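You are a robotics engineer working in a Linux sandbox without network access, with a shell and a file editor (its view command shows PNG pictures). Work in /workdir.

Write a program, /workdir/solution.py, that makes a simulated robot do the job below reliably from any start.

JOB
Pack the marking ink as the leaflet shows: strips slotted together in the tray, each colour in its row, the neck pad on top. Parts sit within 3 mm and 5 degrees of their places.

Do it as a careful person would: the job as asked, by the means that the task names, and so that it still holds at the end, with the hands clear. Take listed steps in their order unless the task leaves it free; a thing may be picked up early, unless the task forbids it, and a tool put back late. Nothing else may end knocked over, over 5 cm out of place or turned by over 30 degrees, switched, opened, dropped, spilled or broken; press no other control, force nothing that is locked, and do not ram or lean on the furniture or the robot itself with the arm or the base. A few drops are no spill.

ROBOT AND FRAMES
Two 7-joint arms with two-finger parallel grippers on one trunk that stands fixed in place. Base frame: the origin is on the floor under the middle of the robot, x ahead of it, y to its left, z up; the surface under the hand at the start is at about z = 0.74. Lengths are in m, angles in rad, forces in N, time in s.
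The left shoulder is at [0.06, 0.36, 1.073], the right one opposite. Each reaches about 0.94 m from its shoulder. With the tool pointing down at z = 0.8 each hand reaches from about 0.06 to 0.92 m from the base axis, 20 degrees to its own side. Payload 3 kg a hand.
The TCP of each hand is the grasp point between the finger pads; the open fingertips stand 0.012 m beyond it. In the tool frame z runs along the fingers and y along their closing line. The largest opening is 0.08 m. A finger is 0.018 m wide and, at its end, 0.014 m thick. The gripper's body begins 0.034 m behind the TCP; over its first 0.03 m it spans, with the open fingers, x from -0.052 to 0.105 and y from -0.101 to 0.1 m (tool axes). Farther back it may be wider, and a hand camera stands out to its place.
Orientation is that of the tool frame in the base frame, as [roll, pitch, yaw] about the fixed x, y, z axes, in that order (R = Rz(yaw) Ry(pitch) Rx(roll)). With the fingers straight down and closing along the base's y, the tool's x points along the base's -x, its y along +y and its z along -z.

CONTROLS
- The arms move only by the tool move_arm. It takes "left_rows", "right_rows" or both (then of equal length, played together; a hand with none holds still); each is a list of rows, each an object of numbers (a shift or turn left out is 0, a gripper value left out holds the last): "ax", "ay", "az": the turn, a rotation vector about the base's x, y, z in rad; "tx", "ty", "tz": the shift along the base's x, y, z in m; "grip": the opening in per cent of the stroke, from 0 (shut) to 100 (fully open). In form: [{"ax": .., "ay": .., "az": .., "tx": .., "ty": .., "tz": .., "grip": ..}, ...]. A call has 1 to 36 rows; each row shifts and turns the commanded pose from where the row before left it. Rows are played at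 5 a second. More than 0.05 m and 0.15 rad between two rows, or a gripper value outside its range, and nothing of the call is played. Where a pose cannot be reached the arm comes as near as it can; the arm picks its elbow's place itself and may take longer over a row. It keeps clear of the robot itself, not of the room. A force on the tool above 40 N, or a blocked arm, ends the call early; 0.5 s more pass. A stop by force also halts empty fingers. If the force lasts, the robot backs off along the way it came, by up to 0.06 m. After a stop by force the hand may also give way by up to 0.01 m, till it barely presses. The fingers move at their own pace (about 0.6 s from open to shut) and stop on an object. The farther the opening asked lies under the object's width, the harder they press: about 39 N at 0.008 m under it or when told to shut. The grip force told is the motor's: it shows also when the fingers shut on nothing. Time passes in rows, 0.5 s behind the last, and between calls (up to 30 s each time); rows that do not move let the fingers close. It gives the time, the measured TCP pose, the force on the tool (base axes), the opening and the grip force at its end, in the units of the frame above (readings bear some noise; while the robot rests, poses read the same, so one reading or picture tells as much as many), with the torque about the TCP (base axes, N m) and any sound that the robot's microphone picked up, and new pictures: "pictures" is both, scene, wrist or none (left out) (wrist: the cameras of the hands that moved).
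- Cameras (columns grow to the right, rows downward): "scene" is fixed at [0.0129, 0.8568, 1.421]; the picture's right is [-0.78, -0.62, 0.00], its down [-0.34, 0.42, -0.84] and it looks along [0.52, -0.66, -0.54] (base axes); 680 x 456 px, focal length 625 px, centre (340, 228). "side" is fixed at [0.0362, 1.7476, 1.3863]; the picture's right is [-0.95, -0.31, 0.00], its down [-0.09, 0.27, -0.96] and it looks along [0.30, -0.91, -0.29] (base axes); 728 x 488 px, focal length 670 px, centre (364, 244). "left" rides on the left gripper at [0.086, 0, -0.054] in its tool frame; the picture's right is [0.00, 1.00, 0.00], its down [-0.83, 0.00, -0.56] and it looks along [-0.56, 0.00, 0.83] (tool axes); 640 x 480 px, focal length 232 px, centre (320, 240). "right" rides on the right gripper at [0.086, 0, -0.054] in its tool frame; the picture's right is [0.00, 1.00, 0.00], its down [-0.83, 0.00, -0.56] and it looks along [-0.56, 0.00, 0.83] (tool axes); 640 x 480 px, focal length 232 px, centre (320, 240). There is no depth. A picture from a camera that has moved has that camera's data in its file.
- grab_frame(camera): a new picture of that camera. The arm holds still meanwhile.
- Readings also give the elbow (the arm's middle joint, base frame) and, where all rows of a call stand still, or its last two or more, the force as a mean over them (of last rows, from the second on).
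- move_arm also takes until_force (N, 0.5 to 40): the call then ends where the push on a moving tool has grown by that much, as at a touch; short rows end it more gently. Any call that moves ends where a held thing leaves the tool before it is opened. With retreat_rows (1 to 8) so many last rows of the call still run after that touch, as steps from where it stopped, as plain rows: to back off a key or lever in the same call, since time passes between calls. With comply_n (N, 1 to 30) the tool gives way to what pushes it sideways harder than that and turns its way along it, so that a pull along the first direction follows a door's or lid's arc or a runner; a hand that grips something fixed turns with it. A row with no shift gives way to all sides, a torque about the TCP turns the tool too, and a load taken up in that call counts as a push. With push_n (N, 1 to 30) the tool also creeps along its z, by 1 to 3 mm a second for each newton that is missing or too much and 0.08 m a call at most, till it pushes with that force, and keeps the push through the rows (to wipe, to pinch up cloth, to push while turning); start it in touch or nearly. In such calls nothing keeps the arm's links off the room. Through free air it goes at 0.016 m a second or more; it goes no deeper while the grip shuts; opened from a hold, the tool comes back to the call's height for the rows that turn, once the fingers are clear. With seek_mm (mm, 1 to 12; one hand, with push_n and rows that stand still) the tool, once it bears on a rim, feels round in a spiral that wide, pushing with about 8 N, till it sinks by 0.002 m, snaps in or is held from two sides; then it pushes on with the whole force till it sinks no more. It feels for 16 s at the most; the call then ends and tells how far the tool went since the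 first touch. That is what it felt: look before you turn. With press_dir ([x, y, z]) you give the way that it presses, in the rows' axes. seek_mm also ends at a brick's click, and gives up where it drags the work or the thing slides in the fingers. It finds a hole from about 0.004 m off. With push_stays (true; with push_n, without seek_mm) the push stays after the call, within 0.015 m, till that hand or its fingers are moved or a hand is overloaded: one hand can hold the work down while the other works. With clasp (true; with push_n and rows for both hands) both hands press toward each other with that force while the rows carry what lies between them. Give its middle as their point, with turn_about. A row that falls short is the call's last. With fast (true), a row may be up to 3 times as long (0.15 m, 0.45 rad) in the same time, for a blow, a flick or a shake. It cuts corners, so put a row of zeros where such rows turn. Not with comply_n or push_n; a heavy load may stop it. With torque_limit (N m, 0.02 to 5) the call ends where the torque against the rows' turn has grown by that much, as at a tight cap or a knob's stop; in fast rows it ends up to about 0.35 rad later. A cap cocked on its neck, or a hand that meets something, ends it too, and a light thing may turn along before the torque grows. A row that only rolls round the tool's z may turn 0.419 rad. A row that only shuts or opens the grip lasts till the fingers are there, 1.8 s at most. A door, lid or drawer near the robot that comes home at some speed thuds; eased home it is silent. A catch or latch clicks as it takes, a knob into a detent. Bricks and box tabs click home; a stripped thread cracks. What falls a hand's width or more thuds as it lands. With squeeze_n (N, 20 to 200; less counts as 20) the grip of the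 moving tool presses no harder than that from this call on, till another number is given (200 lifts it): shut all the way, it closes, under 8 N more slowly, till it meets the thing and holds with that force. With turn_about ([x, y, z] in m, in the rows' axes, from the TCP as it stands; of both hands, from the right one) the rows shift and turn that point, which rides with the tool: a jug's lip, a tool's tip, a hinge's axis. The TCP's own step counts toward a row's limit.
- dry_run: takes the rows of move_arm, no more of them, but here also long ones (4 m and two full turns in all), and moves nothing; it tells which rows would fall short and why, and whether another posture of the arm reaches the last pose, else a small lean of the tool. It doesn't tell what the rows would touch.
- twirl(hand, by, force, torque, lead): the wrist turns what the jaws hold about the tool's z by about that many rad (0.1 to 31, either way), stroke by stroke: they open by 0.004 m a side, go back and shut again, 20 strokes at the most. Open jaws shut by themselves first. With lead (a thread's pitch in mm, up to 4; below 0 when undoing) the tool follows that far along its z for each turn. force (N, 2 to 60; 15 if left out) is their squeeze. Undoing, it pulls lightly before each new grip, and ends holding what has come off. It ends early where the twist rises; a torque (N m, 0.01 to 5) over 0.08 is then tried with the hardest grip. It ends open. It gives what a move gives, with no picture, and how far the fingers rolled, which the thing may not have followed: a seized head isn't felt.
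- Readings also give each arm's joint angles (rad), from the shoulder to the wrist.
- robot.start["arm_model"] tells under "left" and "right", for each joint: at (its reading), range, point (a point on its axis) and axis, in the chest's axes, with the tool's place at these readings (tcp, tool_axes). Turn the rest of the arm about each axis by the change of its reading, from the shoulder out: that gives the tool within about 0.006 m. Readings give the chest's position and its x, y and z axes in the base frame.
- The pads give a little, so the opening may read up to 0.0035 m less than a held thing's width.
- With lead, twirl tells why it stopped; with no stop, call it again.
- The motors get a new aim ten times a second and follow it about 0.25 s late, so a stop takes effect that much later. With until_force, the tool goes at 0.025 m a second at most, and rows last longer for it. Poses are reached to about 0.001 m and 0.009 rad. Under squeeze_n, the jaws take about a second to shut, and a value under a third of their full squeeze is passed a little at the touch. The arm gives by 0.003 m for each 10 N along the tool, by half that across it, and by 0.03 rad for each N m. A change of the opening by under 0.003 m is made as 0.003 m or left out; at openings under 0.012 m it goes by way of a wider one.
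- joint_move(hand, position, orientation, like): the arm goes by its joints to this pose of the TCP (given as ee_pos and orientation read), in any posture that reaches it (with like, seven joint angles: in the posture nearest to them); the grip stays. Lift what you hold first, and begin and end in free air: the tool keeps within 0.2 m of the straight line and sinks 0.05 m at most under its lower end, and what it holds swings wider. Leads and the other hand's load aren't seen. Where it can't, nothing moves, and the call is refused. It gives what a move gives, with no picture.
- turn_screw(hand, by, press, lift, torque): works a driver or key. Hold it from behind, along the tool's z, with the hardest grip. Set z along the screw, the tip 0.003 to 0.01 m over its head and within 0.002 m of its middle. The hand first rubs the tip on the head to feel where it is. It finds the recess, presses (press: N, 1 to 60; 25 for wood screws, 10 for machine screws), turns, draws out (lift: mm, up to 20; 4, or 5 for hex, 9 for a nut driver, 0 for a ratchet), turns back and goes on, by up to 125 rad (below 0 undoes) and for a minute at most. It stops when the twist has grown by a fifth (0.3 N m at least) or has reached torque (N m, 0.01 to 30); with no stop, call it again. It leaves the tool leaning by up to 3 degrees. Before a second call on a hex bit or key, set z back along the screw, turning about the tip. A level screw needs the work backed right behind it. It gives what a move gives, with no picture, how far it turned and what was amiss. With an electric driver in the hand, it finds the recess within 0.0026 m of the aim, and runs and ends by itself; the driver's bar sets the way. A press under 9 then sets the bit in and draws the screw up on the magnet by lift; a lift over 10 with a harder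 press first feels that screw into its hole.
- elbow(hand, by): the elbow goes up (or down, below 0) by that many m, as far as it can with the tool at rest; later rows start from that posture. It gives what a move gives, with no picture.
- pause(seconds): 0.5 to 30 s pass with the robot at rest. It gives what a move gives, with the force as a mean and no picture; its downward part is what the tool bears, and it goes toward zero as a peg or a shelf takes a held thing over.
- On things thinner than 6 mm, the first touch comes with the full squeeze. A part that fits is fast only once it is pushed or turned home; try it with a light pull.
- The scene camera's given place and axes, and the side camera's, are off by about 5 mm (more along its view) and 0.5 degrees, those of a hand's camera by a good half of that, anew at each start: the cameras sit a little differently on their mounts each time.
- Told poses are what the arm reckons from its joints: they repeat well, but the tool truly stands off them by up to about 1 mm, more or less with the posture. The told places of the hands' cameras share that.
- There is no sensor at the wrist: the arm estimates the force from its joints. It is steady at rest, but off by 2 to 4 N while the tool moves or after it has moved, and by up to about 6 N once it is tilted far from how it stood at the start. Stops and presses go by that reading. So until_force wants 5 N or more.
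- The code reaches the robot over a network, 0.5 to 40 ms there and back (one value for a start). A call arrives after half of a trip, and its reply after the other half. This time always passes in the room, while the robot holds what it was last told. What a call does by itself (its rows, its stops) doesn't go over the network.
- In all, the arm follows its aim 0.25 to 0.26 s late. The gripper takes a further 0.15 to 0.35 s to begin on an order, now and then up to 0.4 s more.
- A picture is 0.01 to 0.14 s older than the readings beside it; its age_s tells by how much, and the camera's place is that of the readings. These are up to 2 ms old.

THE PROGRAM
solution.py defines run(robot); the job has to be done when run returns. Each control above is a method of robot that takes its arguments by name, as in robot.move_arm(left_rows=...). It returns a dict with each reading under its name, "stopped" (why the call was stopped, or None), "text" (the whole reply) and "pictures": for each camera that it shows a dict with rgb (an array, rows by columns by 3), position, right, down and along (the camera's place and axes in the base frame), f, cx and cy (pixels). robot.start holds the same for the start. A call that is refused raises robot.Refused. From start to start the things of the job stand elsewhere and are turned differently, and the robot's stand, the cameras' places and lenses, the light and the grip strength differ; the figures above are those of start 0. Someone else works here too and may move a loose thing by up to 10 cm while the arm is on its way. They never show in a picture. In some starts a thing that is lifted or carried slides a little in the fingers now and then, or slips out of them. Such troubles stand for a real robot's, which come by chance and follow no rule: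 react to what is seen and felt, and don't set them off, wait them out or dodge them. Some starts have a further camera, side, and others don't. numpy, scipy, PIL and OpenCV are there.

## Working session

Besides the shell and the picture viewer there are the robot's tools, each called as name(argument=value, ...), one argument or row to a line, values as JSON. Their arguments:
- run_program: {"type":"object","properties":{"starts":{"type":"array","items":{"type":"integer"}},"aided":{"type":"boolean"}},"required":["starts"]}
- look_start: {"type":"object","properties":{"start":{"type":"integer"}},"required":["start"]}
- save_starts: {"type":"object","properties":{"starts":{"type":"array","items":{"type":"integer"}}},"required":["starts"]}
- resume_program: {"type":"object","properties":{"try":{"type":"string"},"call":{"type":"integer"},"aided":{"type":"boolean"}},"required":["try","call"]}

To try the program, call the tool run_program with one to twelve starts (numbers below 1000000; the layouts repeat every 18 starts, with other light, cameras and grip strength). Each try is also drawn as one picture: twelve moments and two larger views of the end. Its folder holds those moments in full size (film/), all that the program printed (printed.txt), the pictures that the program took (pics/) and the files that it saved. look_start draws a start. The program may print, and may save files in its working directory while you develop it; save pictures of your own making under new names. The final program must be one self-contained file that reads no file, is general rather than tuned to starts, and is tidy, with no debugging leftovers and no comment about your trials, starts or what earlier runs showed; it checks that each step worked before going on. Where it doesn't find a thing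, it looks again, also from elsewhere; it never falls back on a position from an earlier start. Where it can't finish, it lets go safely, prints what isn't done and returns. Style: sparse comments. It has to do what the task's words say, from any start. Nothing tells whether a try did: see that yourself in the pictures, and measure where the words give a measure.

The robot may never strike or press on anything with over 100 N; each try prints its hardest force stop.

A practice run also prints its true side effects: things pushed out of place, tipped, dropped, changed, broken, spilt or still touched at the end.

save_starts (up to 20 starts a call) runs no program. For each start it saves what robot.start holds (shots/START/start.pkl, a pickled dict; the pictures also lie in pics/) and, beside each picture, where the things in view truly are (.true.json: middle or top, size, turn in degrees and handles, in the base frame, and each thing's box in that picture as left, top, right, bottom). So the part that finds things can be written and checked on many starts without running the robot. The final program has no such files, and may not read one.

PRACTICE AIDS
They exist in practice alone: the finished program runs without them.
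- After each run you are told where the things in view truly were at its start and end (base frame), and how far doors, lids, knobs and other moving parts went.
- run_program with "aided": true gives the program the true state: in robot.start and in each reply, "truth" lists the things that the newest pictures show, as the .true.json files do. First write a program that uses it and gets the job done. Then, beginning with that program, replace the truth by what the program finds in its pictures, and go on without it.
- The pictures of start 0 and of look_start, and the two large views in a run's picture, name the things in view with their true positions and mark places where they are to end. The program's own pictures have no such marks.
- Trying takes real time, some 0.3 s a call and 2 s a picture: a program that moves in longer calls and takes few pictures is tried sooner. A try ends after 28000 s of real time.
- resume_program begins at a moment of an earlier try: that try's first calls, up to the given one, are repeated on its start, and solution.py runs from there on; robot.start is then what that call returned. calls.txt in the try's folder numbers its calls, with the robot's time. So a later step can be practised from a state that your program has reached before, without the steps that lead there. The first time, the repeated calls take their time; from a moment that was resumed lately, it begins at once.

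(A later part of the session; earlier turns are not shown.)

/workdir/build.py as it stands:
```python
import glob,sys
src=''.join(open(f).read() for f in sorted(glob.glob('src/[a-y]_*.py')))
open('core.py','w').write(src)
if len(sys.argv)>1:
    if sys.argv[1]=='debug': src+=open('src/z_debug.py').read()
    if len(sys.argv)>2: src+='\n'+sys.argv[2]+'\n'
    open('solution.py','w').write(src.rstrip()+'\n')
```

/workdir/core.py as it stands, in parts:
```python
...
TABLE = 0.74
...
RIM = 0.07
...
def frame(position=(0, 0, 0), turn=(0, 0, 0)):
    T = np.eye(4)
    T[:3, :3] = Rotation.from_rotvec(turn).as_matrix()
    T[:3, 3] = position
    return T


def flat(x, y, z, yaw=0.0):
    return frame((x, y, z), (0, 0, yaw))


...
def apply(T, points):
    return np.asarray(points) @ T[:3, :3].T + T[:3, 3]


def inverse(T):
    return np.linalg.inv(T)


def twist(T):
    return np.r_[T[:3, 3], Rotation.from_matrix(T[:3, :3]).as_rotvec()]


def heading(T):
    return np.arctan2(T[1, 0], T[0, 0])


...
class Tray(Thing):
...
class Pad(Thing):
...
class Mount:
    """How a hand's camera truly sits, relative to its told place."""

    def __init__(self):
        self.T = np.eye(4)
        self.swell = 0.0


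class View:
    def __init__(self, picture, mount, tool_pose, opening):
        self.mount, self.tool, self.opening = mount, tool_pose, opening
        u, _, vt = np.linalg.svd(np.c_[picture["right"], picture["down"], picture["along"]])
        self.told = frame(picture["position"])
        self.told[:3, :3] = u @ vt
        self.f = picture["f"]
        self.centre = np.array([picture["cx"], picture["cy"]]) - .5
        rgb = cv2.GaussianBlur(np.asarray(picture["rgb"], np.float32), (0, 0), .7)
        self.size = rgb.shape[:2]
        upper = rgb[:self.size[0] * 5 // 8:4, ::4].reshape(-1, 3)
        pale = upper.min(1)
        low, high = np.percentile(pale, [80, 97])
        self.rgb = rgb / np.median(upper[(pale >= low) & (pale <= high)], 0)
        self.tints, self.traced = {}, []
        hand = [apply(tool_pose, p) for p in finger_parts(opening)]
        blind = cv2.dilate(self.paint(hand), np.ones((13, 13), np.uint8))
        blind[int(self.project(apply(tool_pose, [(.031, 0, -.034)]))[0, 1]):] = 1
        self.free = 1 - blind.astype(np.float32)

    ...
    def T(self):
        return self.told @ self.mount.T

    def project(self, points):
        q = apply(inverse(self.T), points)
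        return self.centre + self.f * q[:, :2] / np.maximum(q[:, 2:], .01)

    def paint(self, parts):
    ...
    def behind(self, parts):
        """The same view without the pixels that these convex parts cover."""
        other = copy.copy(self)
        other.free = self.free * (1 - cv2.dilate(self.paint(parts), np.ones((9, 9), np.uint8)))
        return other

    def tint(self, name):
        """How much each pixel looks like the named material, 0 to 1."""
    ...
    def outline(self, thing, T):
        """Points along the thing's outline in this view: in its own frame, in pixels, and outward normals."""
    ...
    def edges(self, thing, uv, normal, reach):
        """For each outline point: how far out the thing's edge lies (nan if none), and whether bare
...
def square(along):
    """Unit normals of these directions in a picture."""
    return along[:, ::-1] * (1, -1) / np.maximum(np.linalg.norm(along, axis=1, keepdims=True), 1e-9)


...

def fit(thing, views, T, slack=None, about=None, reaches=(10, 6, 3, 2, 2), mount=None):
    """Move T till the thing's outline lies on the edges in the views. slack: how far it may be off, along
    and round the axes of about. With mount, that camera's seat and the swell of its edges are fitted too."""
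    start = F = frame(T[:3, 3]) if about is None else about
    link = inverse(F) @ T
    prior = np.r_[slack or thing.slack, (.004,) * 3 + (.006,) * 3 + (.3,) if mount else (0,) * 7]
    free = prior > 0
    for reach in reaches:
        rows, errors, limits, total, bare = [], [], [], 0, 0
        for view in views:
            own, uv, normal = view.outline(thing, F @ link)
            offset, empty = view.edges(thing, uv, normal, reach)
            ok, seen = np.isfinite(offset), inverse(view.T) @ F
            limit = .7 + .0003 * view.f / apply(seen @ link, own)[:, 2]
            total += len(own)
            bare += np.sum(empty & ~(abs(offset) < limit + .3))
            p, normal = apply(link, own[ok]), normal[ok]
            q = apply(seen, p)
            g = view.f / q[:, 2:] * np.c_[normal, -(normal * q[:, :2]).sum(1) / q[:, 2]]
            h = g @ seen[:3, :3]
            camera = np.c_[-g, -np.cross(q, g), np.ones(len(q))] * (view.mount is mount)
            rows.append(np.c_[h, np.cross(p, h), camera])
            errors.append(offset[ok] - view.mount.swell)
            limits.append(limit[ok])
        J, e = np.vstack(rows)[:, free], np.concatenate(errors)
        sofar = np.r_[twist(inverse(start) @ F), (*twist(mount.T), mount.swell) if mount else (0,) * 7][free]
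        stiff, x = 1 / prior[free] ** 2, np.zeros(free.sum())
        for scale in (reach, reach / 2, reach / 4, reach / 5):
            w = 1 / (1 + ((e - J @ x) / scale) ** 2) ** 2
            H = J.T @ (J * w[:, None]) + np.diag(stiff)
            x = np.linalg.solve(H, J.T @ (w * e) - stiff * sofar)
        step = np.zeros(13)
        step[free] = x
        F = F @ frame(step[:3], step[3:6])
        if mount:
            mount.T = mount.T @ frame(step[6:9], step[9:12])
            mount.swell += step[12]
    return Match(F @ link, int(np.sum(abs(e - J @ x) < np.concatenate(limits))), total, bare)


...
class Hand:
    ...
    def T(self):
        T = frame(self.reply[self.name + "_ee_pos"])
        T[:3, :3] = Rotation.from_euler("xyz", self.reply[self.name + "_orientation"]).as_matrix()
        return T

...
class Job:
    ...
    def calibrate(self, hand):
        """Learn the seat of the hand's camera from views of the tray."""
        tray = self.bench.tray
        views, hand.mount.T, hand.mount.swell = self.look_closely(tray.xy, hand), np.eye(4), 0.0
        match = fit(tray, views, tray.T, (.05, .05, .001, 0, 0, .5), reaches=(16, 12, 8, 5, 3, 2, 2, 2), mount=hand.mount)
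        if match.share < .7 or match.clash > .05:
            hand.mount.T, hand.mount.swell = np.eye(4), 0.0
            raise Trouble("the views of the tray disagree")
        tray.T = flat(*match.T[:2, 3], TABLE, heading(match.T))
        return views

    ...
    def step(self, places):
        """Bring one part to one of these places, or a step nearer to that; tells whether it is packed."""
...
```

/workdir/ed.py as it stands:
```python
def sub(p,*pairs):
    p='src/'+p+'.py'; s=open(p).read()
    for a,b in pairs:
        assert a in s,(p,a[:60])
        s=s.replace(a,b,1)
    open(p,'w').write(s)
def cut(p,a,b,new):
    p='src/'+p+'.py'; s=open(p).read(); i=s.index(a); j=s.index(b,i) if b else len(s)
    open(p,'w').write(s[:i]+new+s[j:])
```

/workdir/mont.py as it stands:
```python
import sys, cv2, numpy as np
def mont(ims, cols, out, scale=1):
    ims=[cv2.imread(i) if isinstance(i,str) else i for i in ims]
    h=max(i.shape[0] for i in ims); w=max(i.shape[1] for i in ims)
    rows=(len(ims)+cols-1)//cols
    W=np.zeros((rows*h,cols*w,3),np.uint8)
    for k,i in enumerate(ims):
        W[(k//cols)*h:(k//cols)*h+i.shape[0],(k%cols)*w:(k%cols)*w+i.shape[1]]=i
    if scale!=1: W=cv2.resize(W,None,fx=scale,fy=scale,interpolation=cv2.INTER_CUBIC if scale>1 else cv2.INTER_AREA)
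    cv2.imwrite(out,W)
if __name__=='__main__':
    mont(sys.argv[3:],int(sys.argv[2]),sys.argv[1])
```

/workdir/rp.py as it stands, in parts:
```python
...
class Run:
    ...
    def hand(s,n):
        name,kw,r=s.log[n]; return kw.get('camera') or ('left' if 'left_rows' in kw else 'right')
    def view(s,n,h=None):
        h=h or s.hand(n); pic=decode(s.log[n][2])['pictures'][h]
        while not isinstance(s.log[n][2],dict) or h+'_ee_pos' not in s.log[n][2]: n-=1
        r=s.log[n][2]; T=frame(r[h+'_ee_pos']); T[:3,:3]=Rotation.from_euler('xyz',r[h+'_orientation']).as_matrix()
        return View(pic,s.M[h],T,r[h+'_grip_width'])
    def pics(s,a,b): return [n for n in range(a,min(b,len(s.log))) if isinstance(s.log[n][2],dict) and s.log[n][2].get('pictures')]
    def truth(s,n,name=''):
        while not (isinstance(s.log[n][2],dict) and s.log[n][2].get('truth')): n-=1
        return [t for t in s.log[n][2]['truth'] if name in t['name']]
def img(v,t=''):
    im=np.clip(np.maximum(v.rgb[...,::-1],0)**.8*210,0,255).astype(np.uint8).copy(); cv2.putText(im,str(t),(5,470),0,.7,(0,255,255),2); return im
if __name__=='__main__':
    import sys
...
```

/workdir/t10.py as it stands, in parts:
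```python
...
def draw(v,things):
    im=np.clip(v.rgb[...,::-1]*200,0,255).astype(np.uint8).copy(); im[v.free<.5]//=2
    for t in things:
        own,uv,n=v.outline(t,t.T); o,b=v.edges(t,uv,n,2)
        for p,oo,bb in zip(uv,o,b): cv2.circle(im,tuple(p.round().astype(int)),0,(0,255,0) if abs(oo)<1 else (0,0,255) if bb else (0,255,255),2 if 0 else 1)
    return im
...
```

View /workdir/v/a.png

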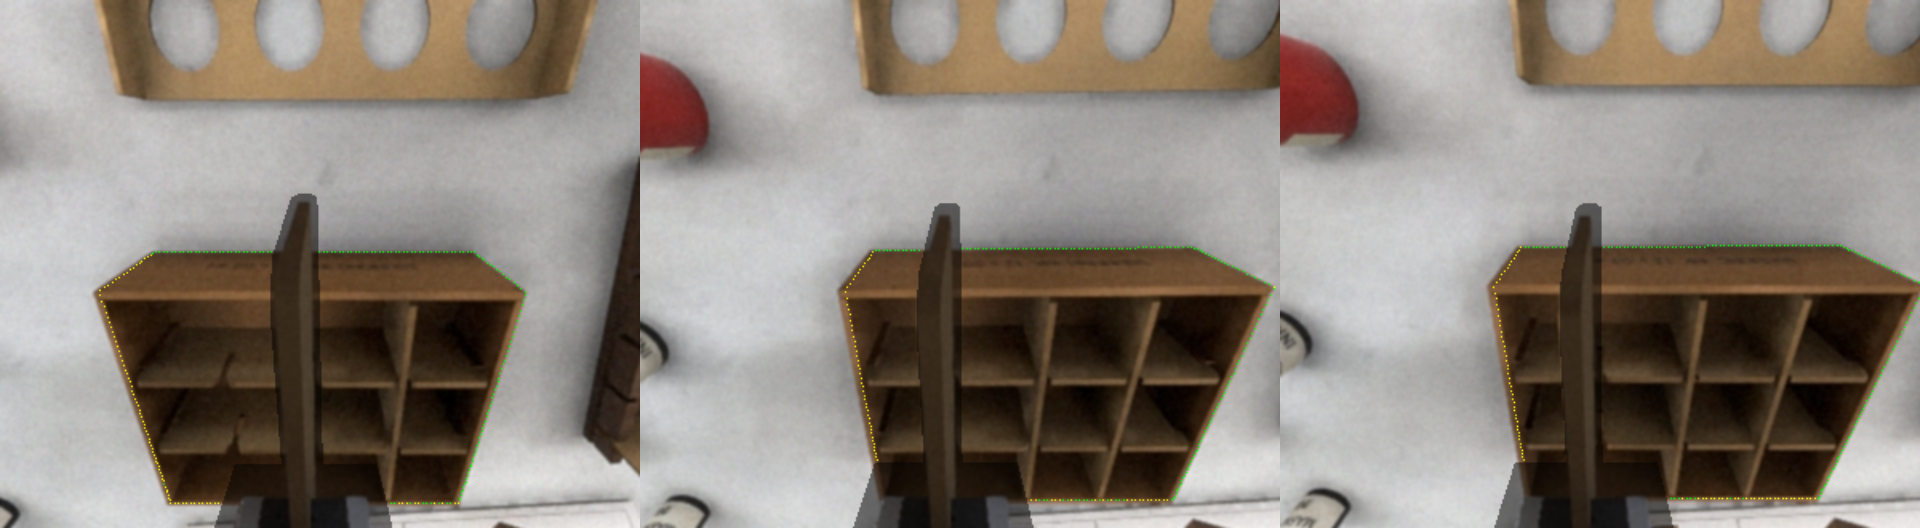

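```bash
cd /workdir && grep -h calibrate runs/020_start*/dbg.txt; echo; grep -h -c "" runs/020_start67/dbg.txt; head -13 runs/020_start67/dbg.txt | cut -c1-150; for s in 54 55 60 65 67; do echo $s $(grep "refresh tray" runs/020_start$s/dbg.txt | awk '{print $6}' | tr -d 's' | tr '\n' ' '); done
```

```text
16 27s calibrate right [-0.3 1.1 -0.0 1.5 -0.3 -3.3] -0.04
27 44s calibrate left [-1.7 0.4 -1.6 -1.2 0.6 3.8] -0.01
16 28s calibrate right [-3.0 -1.1 -1.5 4.0 2.4 2.1] -0.16
27 45s calibrate left [0.5 2.4 -6.7 -3.6 -4.5 5.5] -0.04
16 27s calibrate right [0.1 -0.8 6.2 5.0 -1.4 0.4] -0.23
27 45s calibrate left [0.2 2.5 -4.5 0.1 -1.0 -2.5] -0.11
16 27s calibrate right [1.3 -2.2 4.1 2.7 -7.4 0.5] -0.03
27 44s calibrate left [-0.9 -1.6 2.2 -1.5 0.1 -0.1] -0.16
16 27s calibrate right [3.0 -1.6 4.1 -0.1 1.4 -3.1] 0.09
27 44s calibrate left [3.6 1.0 0.2 2.4 0.8 -0.2] 0.11

174
16 27s calibrate right [3.0 -1.6 4.1 -0.1 1.4 -3.1] 0.09
27 44s calibrate left [3.6 1.0 0.2 2.4 0.8 -0.2] 0.11
27 44s locate tray (0.6710,0.0148,0.7400,84.5) s0.59 c0.01 h2040
27 44s locate leaflet (0.8456,-0.0258,0.7400,-0.8) s0.57 c0.03 h544
27 44s locate strip rack (0.6652,0.2788,0.7400,-84.1) s0.45 c0.03 h1284
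27 44s locate neck pad (0.4605,0.0498,0.7400,84.0) s0.69 c0.00 h3410
27 44s take_stock True 
27 44s read_leaflet ['black', 'blue', 'red', 'green']
28 44s choose == left long strip grasp 0.00 lean -0.00/-0.00 roll 0.00 pick 0.564 put 0.596
29 53s refresh strip rack (0.6669,0.2753,0.7400,-83.6) s0.54 c0.00 h280 d4.0
31 56s feel 0.0 F[-0.4, 0.1, 1.3]
34 61s check_grasp long strip s0.96 c0.00 h55 [2.2 -1.1 0.0 -0.0 -0.0 -1.8] w2.8 true [-1.9 0.1 -0.2] tilt 0
34 61s refresh tray (0.6741,0.0139,0.7400,-95.8) s0.74 c0.00 h163 d3.2
54 0.95 1.00 1.00 0.99 1.00 0.99 0.96 0.97 0.94 0.96 1.00 0.97 0.96 0.94 0.99 0.95 0.91 0.88 0.92 0.87 0.93 0.85 0.94 0.82 0.86 0.82 0.84 0.81 0.92 0.85 0.82 0.80 0.81 0.78 0.90 0.95
55 0.95 0.95 0.91 0.93 0.91 0.93 0.91 0.93 0.99 0.98 0.97 0.95 0.97 0.95 0.92 0.87 0.93 0.88 0.90 0.85 0.97 0.96 0.89 0.89 0.91 0.89 0.96 0.92 0.75 0.74 0.89 0.80 0.84 0.81 0.81
60 0.97 0.99 0.75 0.77 1.00 1.00 1.00 0.99 0.74 0.78 0.97 0.92 0.96 0.94 0.82 0.80 0.91 0.81 0.90 0.79 0.83 0.77 0.89 0.87 0.85 0.77 0.94 0.93 0.75 0.76 0.72 0.73 0.69 0.61 0.73
65 1.00 0.98 0.96 0.96 0.96 0.94 0.94 0.93 0.91 0.90 0.97 0.99 0.95 0.94 0.93 0.93 0.94 0.88 0.95 0.96 0.90 0.90 0.89 0.92 0.92 0.92 0.80 0.81 0.79 0.78 0.89 0.86 0.73 0.71 0.83
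67 0.74 0.64 0.58 0.65 0.63 0.55 0.64 0.63 0.56 0.70 0.67
```

```bash
cd /workdir && python - <<'E'
from rp import *
for s in (54,67):
    R=Run('020_start%d'%s); print(R.truth(34)[0]); print(R.log[0][2]['pictures']['left']['f'])
R=Run('020_start67')
v=R.view(133)
r,g,b=cv2.split(np.log(v.rgb+.03)); hue=np.degrees(np.arctan2(g-b,r-g)); ch=np.hypot(r-g,g-b)
for y in (200,230,260):
    x0=int(243+(y-180)*.2)
    print(y,[(x,int(hue[y,x]),round(float(ch[y,x]),2),round(float(v.tint('card')[y,x]),1)) for x in range(x0-2,x0+12)])
ims=[img(v)[100:330,200:520],cv2.cvtColor((v.tint('card')*255).astype(np.uint8),8)[100:330,200:520]]
cv2.imwrite('v/a.png',cv2.resize(np.hstack(ims),None,fx=2.5,fy=2.5))
E
```

```text
{'name': 'bottle tray', 'centre': [0.623, 0.146, 0.775], 'size': [0.193, 0.146, 0.07], 'yaw': 7.0, 'tilt': 0, 'foot_top_z': [0.74, 0.81]}
231.7
{'name': 'bottle tray', 'centre': [0.673, 0.014, 0.775], 'size': [0.193, 0.146, 0.07], 'yaw': -96.0, 'tilt': 0, 'foot_top_z': [0.74, 0.81]}
231.7
200 [(245, 18, 0.04, 0.0), (246, 30, 0.11, 0.0), (247, 41, 0.24, 0.6), (248, 48, 0.39, 1.0), (249, 49, 0.45, 1.0), (250, 49, 0.47, 1.0), (251, 50, 0.52, 1.0), (252, 51, 0.64, 1.0), (253, 52, 0.75, 1.0), (254, 50, 0.7, 1.0), (255, 51, 0.66, 1.0), (256, 55, 0.68, 1.0), (257, 52, 0.64, 1.0), (258, 48, 0.55, 1.0)]
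230 [(251, 50, 0.04, 0.0), (252, 49, 0.12, 0.0), (253, 46, 0.27, 0.9), (254, 49, 0.43, 1.0), (255, 53, 0.51, 1.0), (256, 53, 0.53, 1.0), (257, 52, 0.57, 1.0), (258, 50, 0.62, 1.0), (259, 49, 0.62, 1.0), (260, 47, 0.59, 1.0), (261, 46, 0.6, 1.0), (262, 51, 0.56, 1.0), (263, 56, 0.49, 1.0), (264, 52, 0.45, 1.0)]
260 [(257, 38, 0.04, 0.0), (258, 50, 0.09, 0.0), (259, 45, 0.23, 0.6), (260, 50, 0.42, 1.0), (261, 54, 0.53, 1.0), (262, 58, 0.57, 1.0), (263, 59, 0.57, 1.0), (264, 55, 0.55, 1.0), (265, 52, 0.56, 1.0), (266, 52, 0.58, 1.0), (267, 53, 0.57, 1.0), (268, 51, 0.54, 1.0), (269, 49, 0.51, 1.0), (270, 47, 0.55, 1.0)]
```

View /workdir/v/a.png

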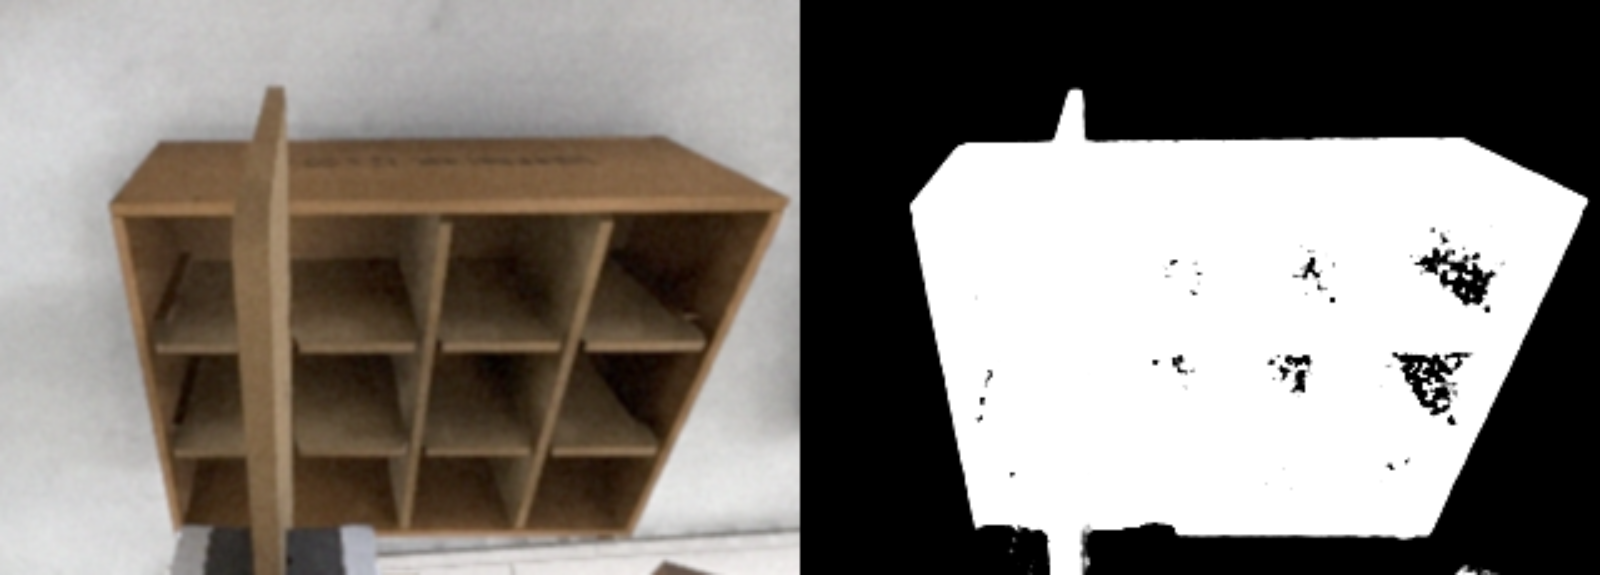

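```bash
cd /workdir && python - <<'E'
from rp import *
R=Run('020_start67')
for n in R.pics(0,35):
    t=R.truth(n,'tray')
    print(n,R.hand(n),t[0]['centre'] if t else None,t[0]['yaw'] if t else None, R.log[n][2]['pictures'].get(R.hand(n),{}).get('age_s'))
ns=[n for n in R.pics(17,28)]
R.M['left']=Mount()
vs=[R.view(n) for n in ns]
tray=Tray(); t=R.truth(ns[0],'tray')[0]; tray.T=flat(*t['centre'][:2],TABLE,np.radians(t['yaw']))
m=fit(tray,vs,tray.T,(.05,.05,.001,0,0,.5),reaches=(16,12,8,5,3,2,2,2),mount=R.M['left'])
print(m.share,m.clash,m.T[:3,3],1000*twist(R.M['left'].T),R.M['left'].swell)
tray.T=m.T
mont([draw(v,[tray]) for v in vs],3,'v/a.png')
E
```

```text
0 right [0.673, 0.014, 0.775] -96.0 0.121
2 left [0.673, 0.014, 0.775] -96.0 0.101
3 left [0.673, 0.014, 0.775] -96.0 0.098
5 right [0.673, 0.014, 0.775] -96.0 0.109
6 right [0.673, 0.014, 0.775] -96.0 0.111
8 right [0.673, 0.014, 0.775] -96.0 0.097
10 right [0.673, 0.014, 0.775] -96.0 0.109
12 right [0.673, 0.014, 0.775] -96.0 0.108
14 right [0.673, 0.014, 0.775] -96.0 0.126
16 right [0.673, 0.014, 0.775] -96.0 0.126
19 left [0.673, 0.014, 0.775] -96.0 0.117
21 left [0.673, 0.014, 0.775] -96.0 0.105
23 left [0.673, 0.014, 0.775] -96.0 0.107
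25 left [0.673, 0.014, 0.775] -96.0 0.096
27 left [0.673, 0.014, 0.775] -96.0 0.109
29 left [0.673, 0.014, 0.775] -96.0 0.128
31 left [0.673, 0.014, 0.775] -96.0 0.121
34 left [0.673, 0.014, 0.775] -96.0 0.113
0.9834770114942529 0.002186588921282799 [0.67287188 0.01412792 0.74209456] [ 3.56436662  1.10563062  0.16409042  2.59436457  0.8192363  -0.02806903] 0.11233916365790333
```

View /workdir/v/a.png

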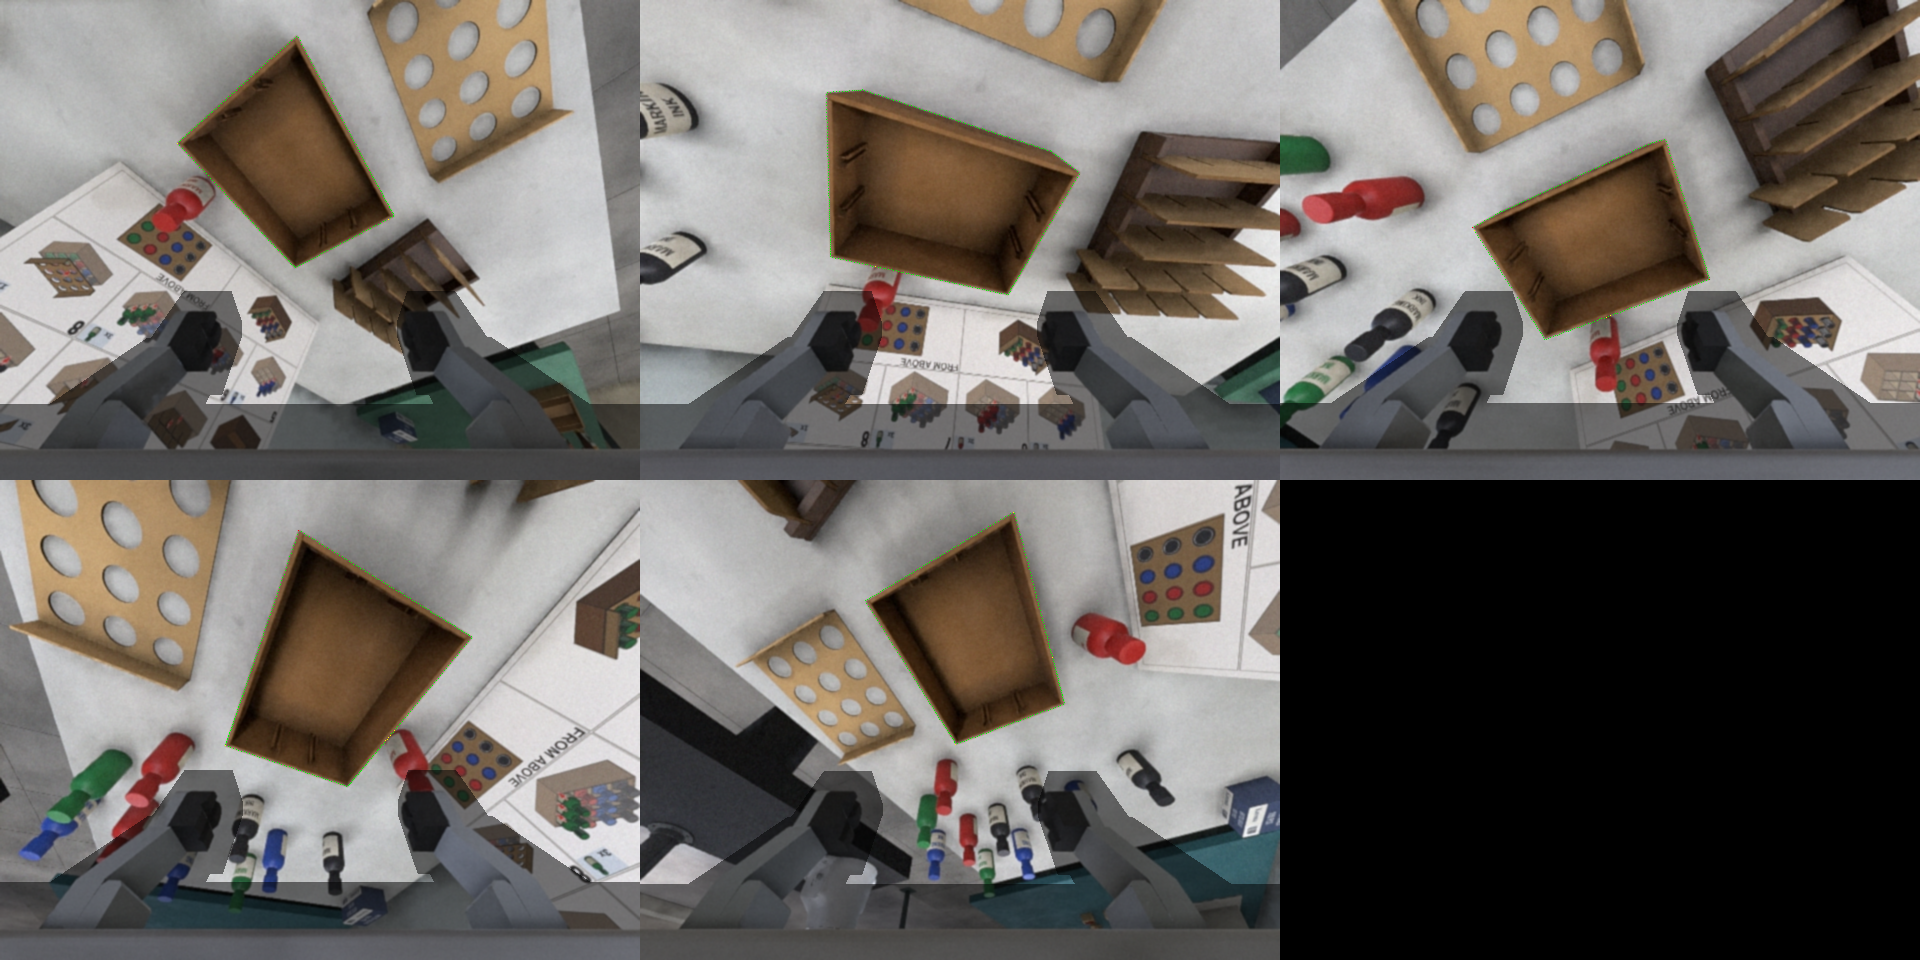

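```bash
cd /workdir && ls runs | sed 's/_start.*//' | sort | uniq -c | tr '\n' ' '; cat > t60.py <<'E'
from rp import *
import glob,sys,os
from scipy.optimize import least_squares
def calviews(R):
    out={}
    ends=[(int(n),h) for n,h in re.findall(r'^(\d+) \d+s calibrate (\w+)',R.txt,re.M)][:2]
    for n,h in ends:
        ns=[k for k in R.pics(max(n-9,7),n+1) if R.hand(k)==h]
        out[h]=ns
    return out
def solve(R,h,ns):
    R.M[h]=M=Mount(); vs=[R.view(n) for n in ns]
    t=R.truth(ns[0],'tray')[0]; tray=Tray(); tray.T=flat(*t['centre'][:2],TABLE,np.radians(t['yaw']))
    m=fit(tray,vs,tray.T,(.05,.05,.001,0,0,.5),reaches=(16,12,8,5,3,2,2,2),mount=M)
    data=[]
    for v in vs:
        own,uv,nr=v.outline(tray,m.T); o,_=v.edges(tray,uv,nr,2); ok=np.isfinite(o)
        data.append((v,own[ok],uv[ok]+o[ok,None]*nr[ok],nr[ok]))
    def res(x,use):
        x=x*use
        T=flat(m.T[0,3]+x[0],m.T[1,3]+x[1],TABLE+x[2],heading(m.T)+x[3]); out=[]
        for v,own,uv,nr in data:
            q=apply(inverse(v.told@frame(x[4:7],x[7:10]))@T,own); p=q[:,:2]/q[:,2:]
            p=p*(1+x[11])*(1+x[12]*(p**2).sum(1,keepdims=True))
            out.append(((uv-v.centre-v.f*p)*nr).sum(1)-x[10])
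        return np.r_[np.concatenate(out),x/np.r_[1,1,.01,1,[.004]*3,[.006]*3,.3,.05,.1]]
    txt=''
    for name,use in (('none',[0,0,0]),('z',[1,0,0]),('f',[0,1,0]),('k',[0,0,1]),('zfk',[1,1,1])):
        u=np.ones(13); u[[2,11,12]]=use
        s=least_squares(res,np.zeros(13),args=(u,),x_scale=np.r_[[.001]*10,.1,.001,.001],loss='soft_l1',f_scale=.3)
        rms=np.sqrt(np.mean(s.fun[:-13]**2))
        txt+=' |%s %.2f'%(name,rms)+''.join(' %5.1f'%(1000*s.x[k]) for k,w in zip((2,11,12),use) if w)
    return 'z%.1f'%(1000*(m.T[2,3]-TABLE))+txt
if __name__=='__main__':
  for d in sys.argv[1:]:
    R=Run(os.path.basename(d))
    for h,ns in calviews(R).items(): print(R.d[4:],h[0],len(ns),solve(R,h,ns),flush=True)
E
python t60.py runs/020_start* runs/019_start*
```

```text
      1 002       2 004      12 005       4 006       2 007      12 008       1 009       6 010       1 011       8 012       5 013       1 014       3 015       8 016       6 017       4 018       3 019       5 020 start54 r 5 z-0.5 |none 0.24 |z 0.24  -0.8 |f 0.24   4.9 |k 0.24  -1.3 |zfk 0.24  -0.6   3.4  -1.5
start54 l 5 z-0.2 |none 0.23 |z 0.23  -0.2 |f 0.23  -1.9 |k 0.23  -1.1 |zfk 0.23  -0.7  -4.1  -2.9
start55 r 5 z0.1 |none 0.32 |z 0.32   0.1 |f 0.32   2.6 |k 0.32  -3.9 |zfk 0.32  -0.0   1.6  -3.6
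start55 l 5 z0.5 |none 0.28 |z 0.28   0.9 |f 0.28   2.9 |k 0.28  -2.7 |zfk 0.27   1.6   7.7   1.6
start60 r 5 z-0.9 |none 0.27 |z 0.26  -1.3 |f 0.27  -1.5 |k 0.27   2.0 |zfk 0.26  -1.8  -5.8  -2.4
start60 l 5 z-0.0 |none 0.19 |z 0.19   0.1 |f 0.19  -2.0 |k 0.19  -2.5 |zfk 0.19  -0.3  -3.5  -3.9
start65 r 5 z-0.4 |none 0.29 |z 0.29  -0.9 |f 0.28   7.3 |k 0.29  -0.1 |zfk 0.28   0.0   7.5   1.4
start65 l 5 z0.1 |none 0.23 |z 0.23   0.2 |f 0.23   3.1 |k 0.23  -2.1 |zfk 0.23   0.4   3.8  -0.8
start67 r 5 z0.8 |none 0.30 |z 0.29   1.0 |f 0.30  -0.1 |k 0.30   2.3 |zfk 0.29   2.1   7.8   7.8
start67 l 5 z2.1 |none 0.36 |z 0.29   3.9 |f 0.33 -13.6 |k 0.35  -5.6 |zfk 0.28   3.4 -12.0  -4.4
start51 r 5 z0.0 |none 0.46 |z 0.46   1.1 |f 0.46  -6.0 |k 0.44 -11.7 |zfk 0.44  -1.5  -9.5 -13.4
start51 l 5 z1.0 |none 0.40 |z 0.37   2.1 |f 0.40  -3.7 |k 0.40  -4.5 |zfk 0.37   2.1   1.0  -1.2
start58 r 5 z-1.0 |none 0.36 |z 0.35  -1.6 |f 0.36   2.0 |k 0.35  -4.6 |zfk 0.34  -2.2  -2.6  -8.0
start58 l 5 z-0.0 |none 0.36 |z 0.36   0.1 |f 0.36   3.6 |k 0.36  -4.3 |zfk 0.36   0.2   3.3  -3.4
start59 r 5 z-1.0 |none 0.34 |z 0.32  -1.7 |f 0.34  -0.2 |k 0.34  -0.6 |zfk 0.32  -2.0  -3.6  -4.8
start59 l 5 z0.2 |none 0.34 |z 0.34   0.3 |f 0.34   5.0 |k 0.34  -3.8 |zfk 0.34   0.5   5.1  -1.6
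```

```bash
cd /workdir && cp -r src src_v5 && python - <<'E'
from ed import *
sub('c_see',("""        self.T = np.eye(4)
        self.swell = 0.0
""","""        self.reset()

    def reset(self):
        self.T, self.swell, self.zoom = np.eye(4), 0.0, 0.0
"""),('''"""How a hand's camera truly sits, relative to its told place."""''','''"""How a hand's camera differs from what is told: its seat, the swell of edges and its focal length."""'''),
("""        self.f = picture["f"]
""","""        self.told_f = picture["f"]
"""),("""        return self.told @ self.mount.T
""","""        return self.told @ self.mount.T

    @property
    def f(self):
        return self.told_f * (1 + self.mount.zoom)
"""),
("(.004,) * 3 + (.006,) * 3 + (.3,) if mount else (0,) * 7]","(.004,) * 3 + (.006,) * 3 + (.3, ZOOM[0]) if mount else (0,) * 8]"),
("camera = np.c_[-g, -np.cross(q, g), np.ones(len(q))] *","outward = ((uv[ok] - view.centre) * normal).sum(1)\n            camera = np.c_[-g, -np.cross(q, g), np.ones(len(q)), outward] *"),
("(*twist(mount.T), mount.swell) if mount else (0,) * 7]","(*twist(mount.T), mount.swell, mount.zoom) if mount else (0,) * 8]"),
("step = np.zeros(13)","step = np.zeros(14)"),
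("            mount.swell += step[12]\n","            mount.swell += step[12]\n            mount.zoom += step[13]\n"),
("def fit(","ZOOM=[0]\ndef fit("))
E
python build.py; cat > t61.py <<'E'
from rp import *
import core,sys,os
from t60 import calviews
res={}
for d in sys.argv[1:]:
    R=Run(os.path.basename(d)); cv=calviews(R)
    if not R.log[0][2].get('truth'): continue
    seats=[int(n) for n in re.findall(r'^(\d+) \d+s seated (?:long|short|black|blue)',R.txt,re.M)][:11]
    line=R.d
    V={h:[R.view(n) for n in ns] for h,ns in cv.items()}; S=[(n,R.view(n)) for n in seats]
    for name,z,zoom in (('cur',.001,0),('z0',0,0),('z0f.3',0,.003),('z0f1',0,.01)):
        core.ZOOM[0]=zoom
        for h,ns in cv.items():
            R.M[h].reset(); t=R.truth(ns[0],'tray')[0]; tray=Tray(); tray.T=flat(*t['centre'][:2],TABLE,np.radians(t['yaw']))
            fit(tray,V[h],tray.T,(.05,.05,z,0,0,.5),reaches=(16,12,8,5,3,2,2,2),mount=R.M[h])
        es,sh=[],[]
        for n,v in S:
            t=R.truth(n,'tray')[0]; T=flat(*t['centre'][:2],TABLE,np.radians(t['yaw'])); m=fit(tray,[v],T)
            es.append(1000*np.linalg.norm((m.T-T)[:2,3])); sh.append(m.share)
        if es:
            line+=' |%s %.1f %.1f s%.2f'%(name,np.sqrt(np.mean(np.square(es))),max(es),np.mean(sh)); res.setdefault(name,[]).extend(zip(es,sh))
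    print(line,flush=True)
for k,v in res.items(): v=np.array(v); print(k,'rms %.2f p95 %.2f max %.2f share %.3f'%(np.sqrt(np.mean(v[:,0]**2)),np.percentile(v[:,0],95),v[:,0].max(),v[:,1].mean()))
E
(python t61.py runs/020_start* runs/019_start* runs/018_start* > v/o1.txt &  python t61.py runs/017_start* runs/016_start* > v/o2.txt; wait); cat v/o1.txt; tail -4 v/o2.txt
```

```text
020_start54 |cur 1.2 1.6 s0.94 |z0 1.3 1.6 s0.94 |z0f.3 1.2 1.6 s0.94 |z0f1 1.2 1.7 s0.94
020_start55 |cur 0.9 1.7 s0.93 |z0 1.0 1.7 s0.93 |z0f.3 1.0 1.7 s0.93 |z0f1 1.0 1.7 s0.93
020_start60 |cur 1.3 1.8 s0.87 |z0 1.2 1.5 s0.92 |z0f.3 1.2 1.5 s0.92 |z0f1 1.2 1.5 s0.92
020_start65 |cur 1.2 2.0 s0.94 |z0 1.2 2.0 s0.94 |z0f.3 1.2 2.0 s0.94 |z0f1 1.2 2.0 s0.94
020_start67 |cur 1.5 2.0 s0.60 |z0 0.6 1.0 s0.92 |z0f.3 0.7 1.1 s0.92 |z0f1 0.7 1.2 s0.93
019_start51 |cur 0.9 1.3 s0.78 |z0 0.7 1.3 s0.88 |z0f.3 0.7 1.3 s0.88 |z0f1 0.8 1.3 s0.88
019_start58 |cur 0.9 1.9 s0.90 |z0 0.8 1.6 s0.93 |z0f.3 0.8 1.6 s0.93 |z0f1 0.8 1.6 s0.93
019_start59 |cur 1.0 1.5 s0.95 |z0 0.9 1.5 s0.95 |z0f.3 1.0 1.5 s0.95 |z0f1 1.0 1.6 s0.95
018_start48 |cur 1.4 2.1 s0.91 |z0 1.4 2.1 s0.91 |z0f.3 1.4 2.1 s0.92 |z0f1 1.4 2.1 s0.91
018_start51 |cur 0.8 1.1 s0.99 |z0 0.8 1.1 s0.99 |z0f.3 0.8 1.1 s0.99 |z0f1 0.8 1.1 s0.99
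018_start58 |cur 0.7 1.4 s0.89 |z0 0.7 1.8 s0.94 |z0f.3 0.7 1.7 s0.94 |z0f1 0.7 1.7 s0.94
018_start63 |cur 1.0 1.6 s0.89 |z0 1.0 1.8 s0.93 |z0f.3 1.0 1.8 s0.93 |z0f1 1.0 1.8 s0.93
cur rms 1.11 p95 1.86 max 2.09 share 0.894
z0 rms 1.05 p95 1.83 max 2.12 share 0.931
z0f.3 rms 1.05 p95 1.83 max 2.11 share 0.930
z0f1 rms 1.05 p95 1.77 max 2.07 share 0.930
cur rms 0.97 p95 1.68 max 2.55 share 0.908
z0 rms 0.94 p95 1.55 max 2.27 share 0.942
z0f.3 rms 0.95 p95 1.55 max 2.28 share 0.942
z0f1 rms 0.95 p95 1.53 max 2.28 share 0.942
```

```bash
cd /workdir && cp src_v5/c_see.py src/c_see.py && python - <<'E'
from ed import *
sub('f_job',("match = fit(tray, views, tray.T, (.05, .05, .001, 0, 0, .5), reaches=","match = fit(tray, views, tray.T, reaches="),
("        tray.T = flat(*match.T[:2, 3], TABLE, heading(match.T))\n","        tray.T = match.T\n"))
E
python build.py; for s in 54 55 60 65; do echo "-- $s"; grep -E "seated neck|check_grasp neck|HANDOVER.*|choose.*neck" runs/020_start$s/dbg.txt | tail -6| cut -c1-150; done; grep -B6 -A1 "TROUBLE 240" runs/020_start55/dbg.txt | cut -c1-170; sed -n '/^27[0-9] /,$p' runs/020_start54/dbg.txt | cut -c1-150 | grep -v locate
```

```text
-- 54
254 494s choose == left neck pad grasp 0.00 lean -0.00/-0.00 roll 0.00 pick 0.323 put 0.611
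268 523s choose == left neck pad grasp 0.00 lean -0.00/-0.00 roll 0.00 pick 0.313 put 0.593
275 535s check_grasp neck pad s0.75 c0.00 h274 [-0.5 -0.2 3.4 -0.2 10.7 0.2] w2.2
295 570s choose == right neck pad grasp 0.00 lean -0.00/-0.00 roll 0.00 pick 0.580 put 0.580
301 581s check_grasp neck pad s0.70 c0.00 h44 [0.0 1.0 0.2 -2.6 -3.2 -0.4] w2.4
315 602s seated neck pad True [0.6 -0.3 70.0 0.0 0.0 -3.2] s0.81 c0.00 h338
-- 55
260 482s choose == left neck pad grasp 0.00 lean -0.00/-0.00 roll 0.00 pick 0.349 put 0.506
272 504s choose == right neck pad grasp 0.00 lean -0.00/-0.00 roll 0.00 pick 0.415 put 0.608
305 561s choose == left neck pad grasp 0.00 lean -0.00/-0.00 roll -0.00 pick 0.355 put 0.391
311 576s check_grasp neck pad s0.73 c0.00 h46 [0.3 -0.2 0.3 -2.2 -4.4 -1.3] w2.5
325 594s seated neck pad True [0.1 1.2 70.0 0.0 0.0 2.2] s0.81 c0.00 h341
-- 60
230 420s choose == right neck pad grasp 0.00 lean -0.00/-0.00 roll 0.00 pick 0.414 put 0.538
242 444s choose == left neck pad grasp 0.00 lean -0.00/-0.00 roll 0.00 pick 0.351 put 0.510
254 466s choose == right neck pad grasp 0.00 lean -0.00/-0.00 roll 0.00 pick 0.418 put 0.538
265 490s choose == left neck pad grasp 0.00 lean -0.00/-0.00 roll 0.00 pick 0.365 put 0.510
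271 502s check_grasp neck pad s0.78 c0.00 h295 [-0.1 -0.0 -0.4 -0.3 2.6 -3.1] w2.7
285 520s seated neck pad True [0.8 -0.4 70.0 0.0 0.0 -7.2] s0.81 c0.00 h345
-- 65
170 326s hand_over HANDOVER from left s0.74 c0.04 h342 moved [-4.5 -1.3 -1.4 -15.0 80.9 55.7] cost 0.0 true [0.3 1.2 0.5] tilt 41
287 544s choose == left neck pad grasp 0.00 lean -0.00/-0.00 roll 0.00 pick 0.312 put 0.630
324 610s choose == right neck pad grasp 0.00 lean -0.58/-0.00 roll 0.08 pick 0.516 put 0.620
330 627s check_grasp neck pad s0.07 c0.69 h4 [0.5 1.3 1.0 -3.2 0.8 3.0] w2.0
344 647s seated neck pad True [0.2 -0.1 70.0 0.0 0.0 -11.1] s0.85 c0.00 h357
232 411s refresh tray (0.5356,0.1751,0.7400,-71.4) s0.89 c0.00 h154 d1.2
234 416s feel 3.2 F[0.0, 1.0, 0.9]
236 419s refresh tray (0.5357,0.1752,0.7400,-71.4) s0.80 c0.00 h159 d0.2
236 419s seated green bottle True
238 424s choose == left green bottle grasp 0.00 lean -0.00/-0.00 roll 0.00 pick 0.605 put 0.505
239 430s refresh green bottle (0.3148,-0.2841,0.7400,0.0) s1.00 c0.00 h36 d0.6
!! TROUBLE 240 431.5 step the arm fell short
245 449s settle UNWOUND
271 529s feel 0.0 F[-0.5, 1.8, 2.7]
   sound FORCED SLIDE 271 neck pad 4.0
275 535s check_grasp neck pad s0.75 c0.00 h274 [-0.5 -0.2 3.4 -0.2 10.7 0.2] w2.2
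275 535s refresh tray (0.6245,0.1459,0.7400,-173.5) s0.90 c0.00 h205 d0.5
277 539s feel 3.4 F[-0.9, -0.1, 3.5]
!! TROUBLE 289 555.5 seated the neck pad does not show on the tray
294 570s take_stock True 
294 570s survey odd: [] seen  pad (0.6236,0.1457,0.8100,6.2)
295 570s choose == right neck pad grasp 0.00 lean -0.00/-0.00 roll 0.00 pick 0.580 put 0.580
296 575s refresh neck pad (0.6234,0.1459,0.8100,6.6) s0.70 c0.00 h55 d0.3
298 578s feel 0.0 F[-2.1, 1.4, -0.7]
301 581s check_grasp neck pad s0.70 c0.00 h44 [0.0 1.0 0.2 -2.6 -3.2 -0.4] w2.4
301 581s refresh tray (0.6239,0.1460,0.7400,-173.3) s0.95 c0.00 h220 d0.6
303 586s feel 2.5 F[-0.8, -0.5, 2.1]
315 602s seated neck pad True [0.6 -0.3 70.0 0.0 0.0 -3.2] s0.81 c0.00 h338
END 316 606.5
```

```bash
cd /workdir && python - <<'E'
from rp import *
R=Run('020_start54')
out=[]
for a,b in ((280,290),(306,316)):
    ns=R.pics(a,b); vs=[R.view(n) for n in ns]; print(ns)
    tray=Tray(); tray.T=flat(.6245,.1459,TABLE,np.radians(-173.5)); pad=Pad(); pad.T=tray.T@flat(0,0,RIM)
    base=fit(tray,[v.behind([pad.body]) for v in vs],tray.T); top=fit(pad,vs,pad.T,reaches=(8,5,3,2,2))
    print(base.hits,base.share,base.clash,base.T[:2,3],top.hits,top.share,top.clash,top.T[:2,3])
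    pad.T=top.T; out+=[draw(v,[pad]) for v in vs[:3]]
mont(out,3,'v/a.png')
E
```

```text
[281, 283, 285, 287, 289]
0 0.0 0.0 [0.6245 0.1459] 353 0.8609756097560975 0.0 [0.62449536 0.14601886]
[307, 309, 311, 313, 315]
38 1.0 0.0 [0.62460051 0.1460411 ] 339 0.8110047846889952 0.0 [0.62399458 0.14637215]
```

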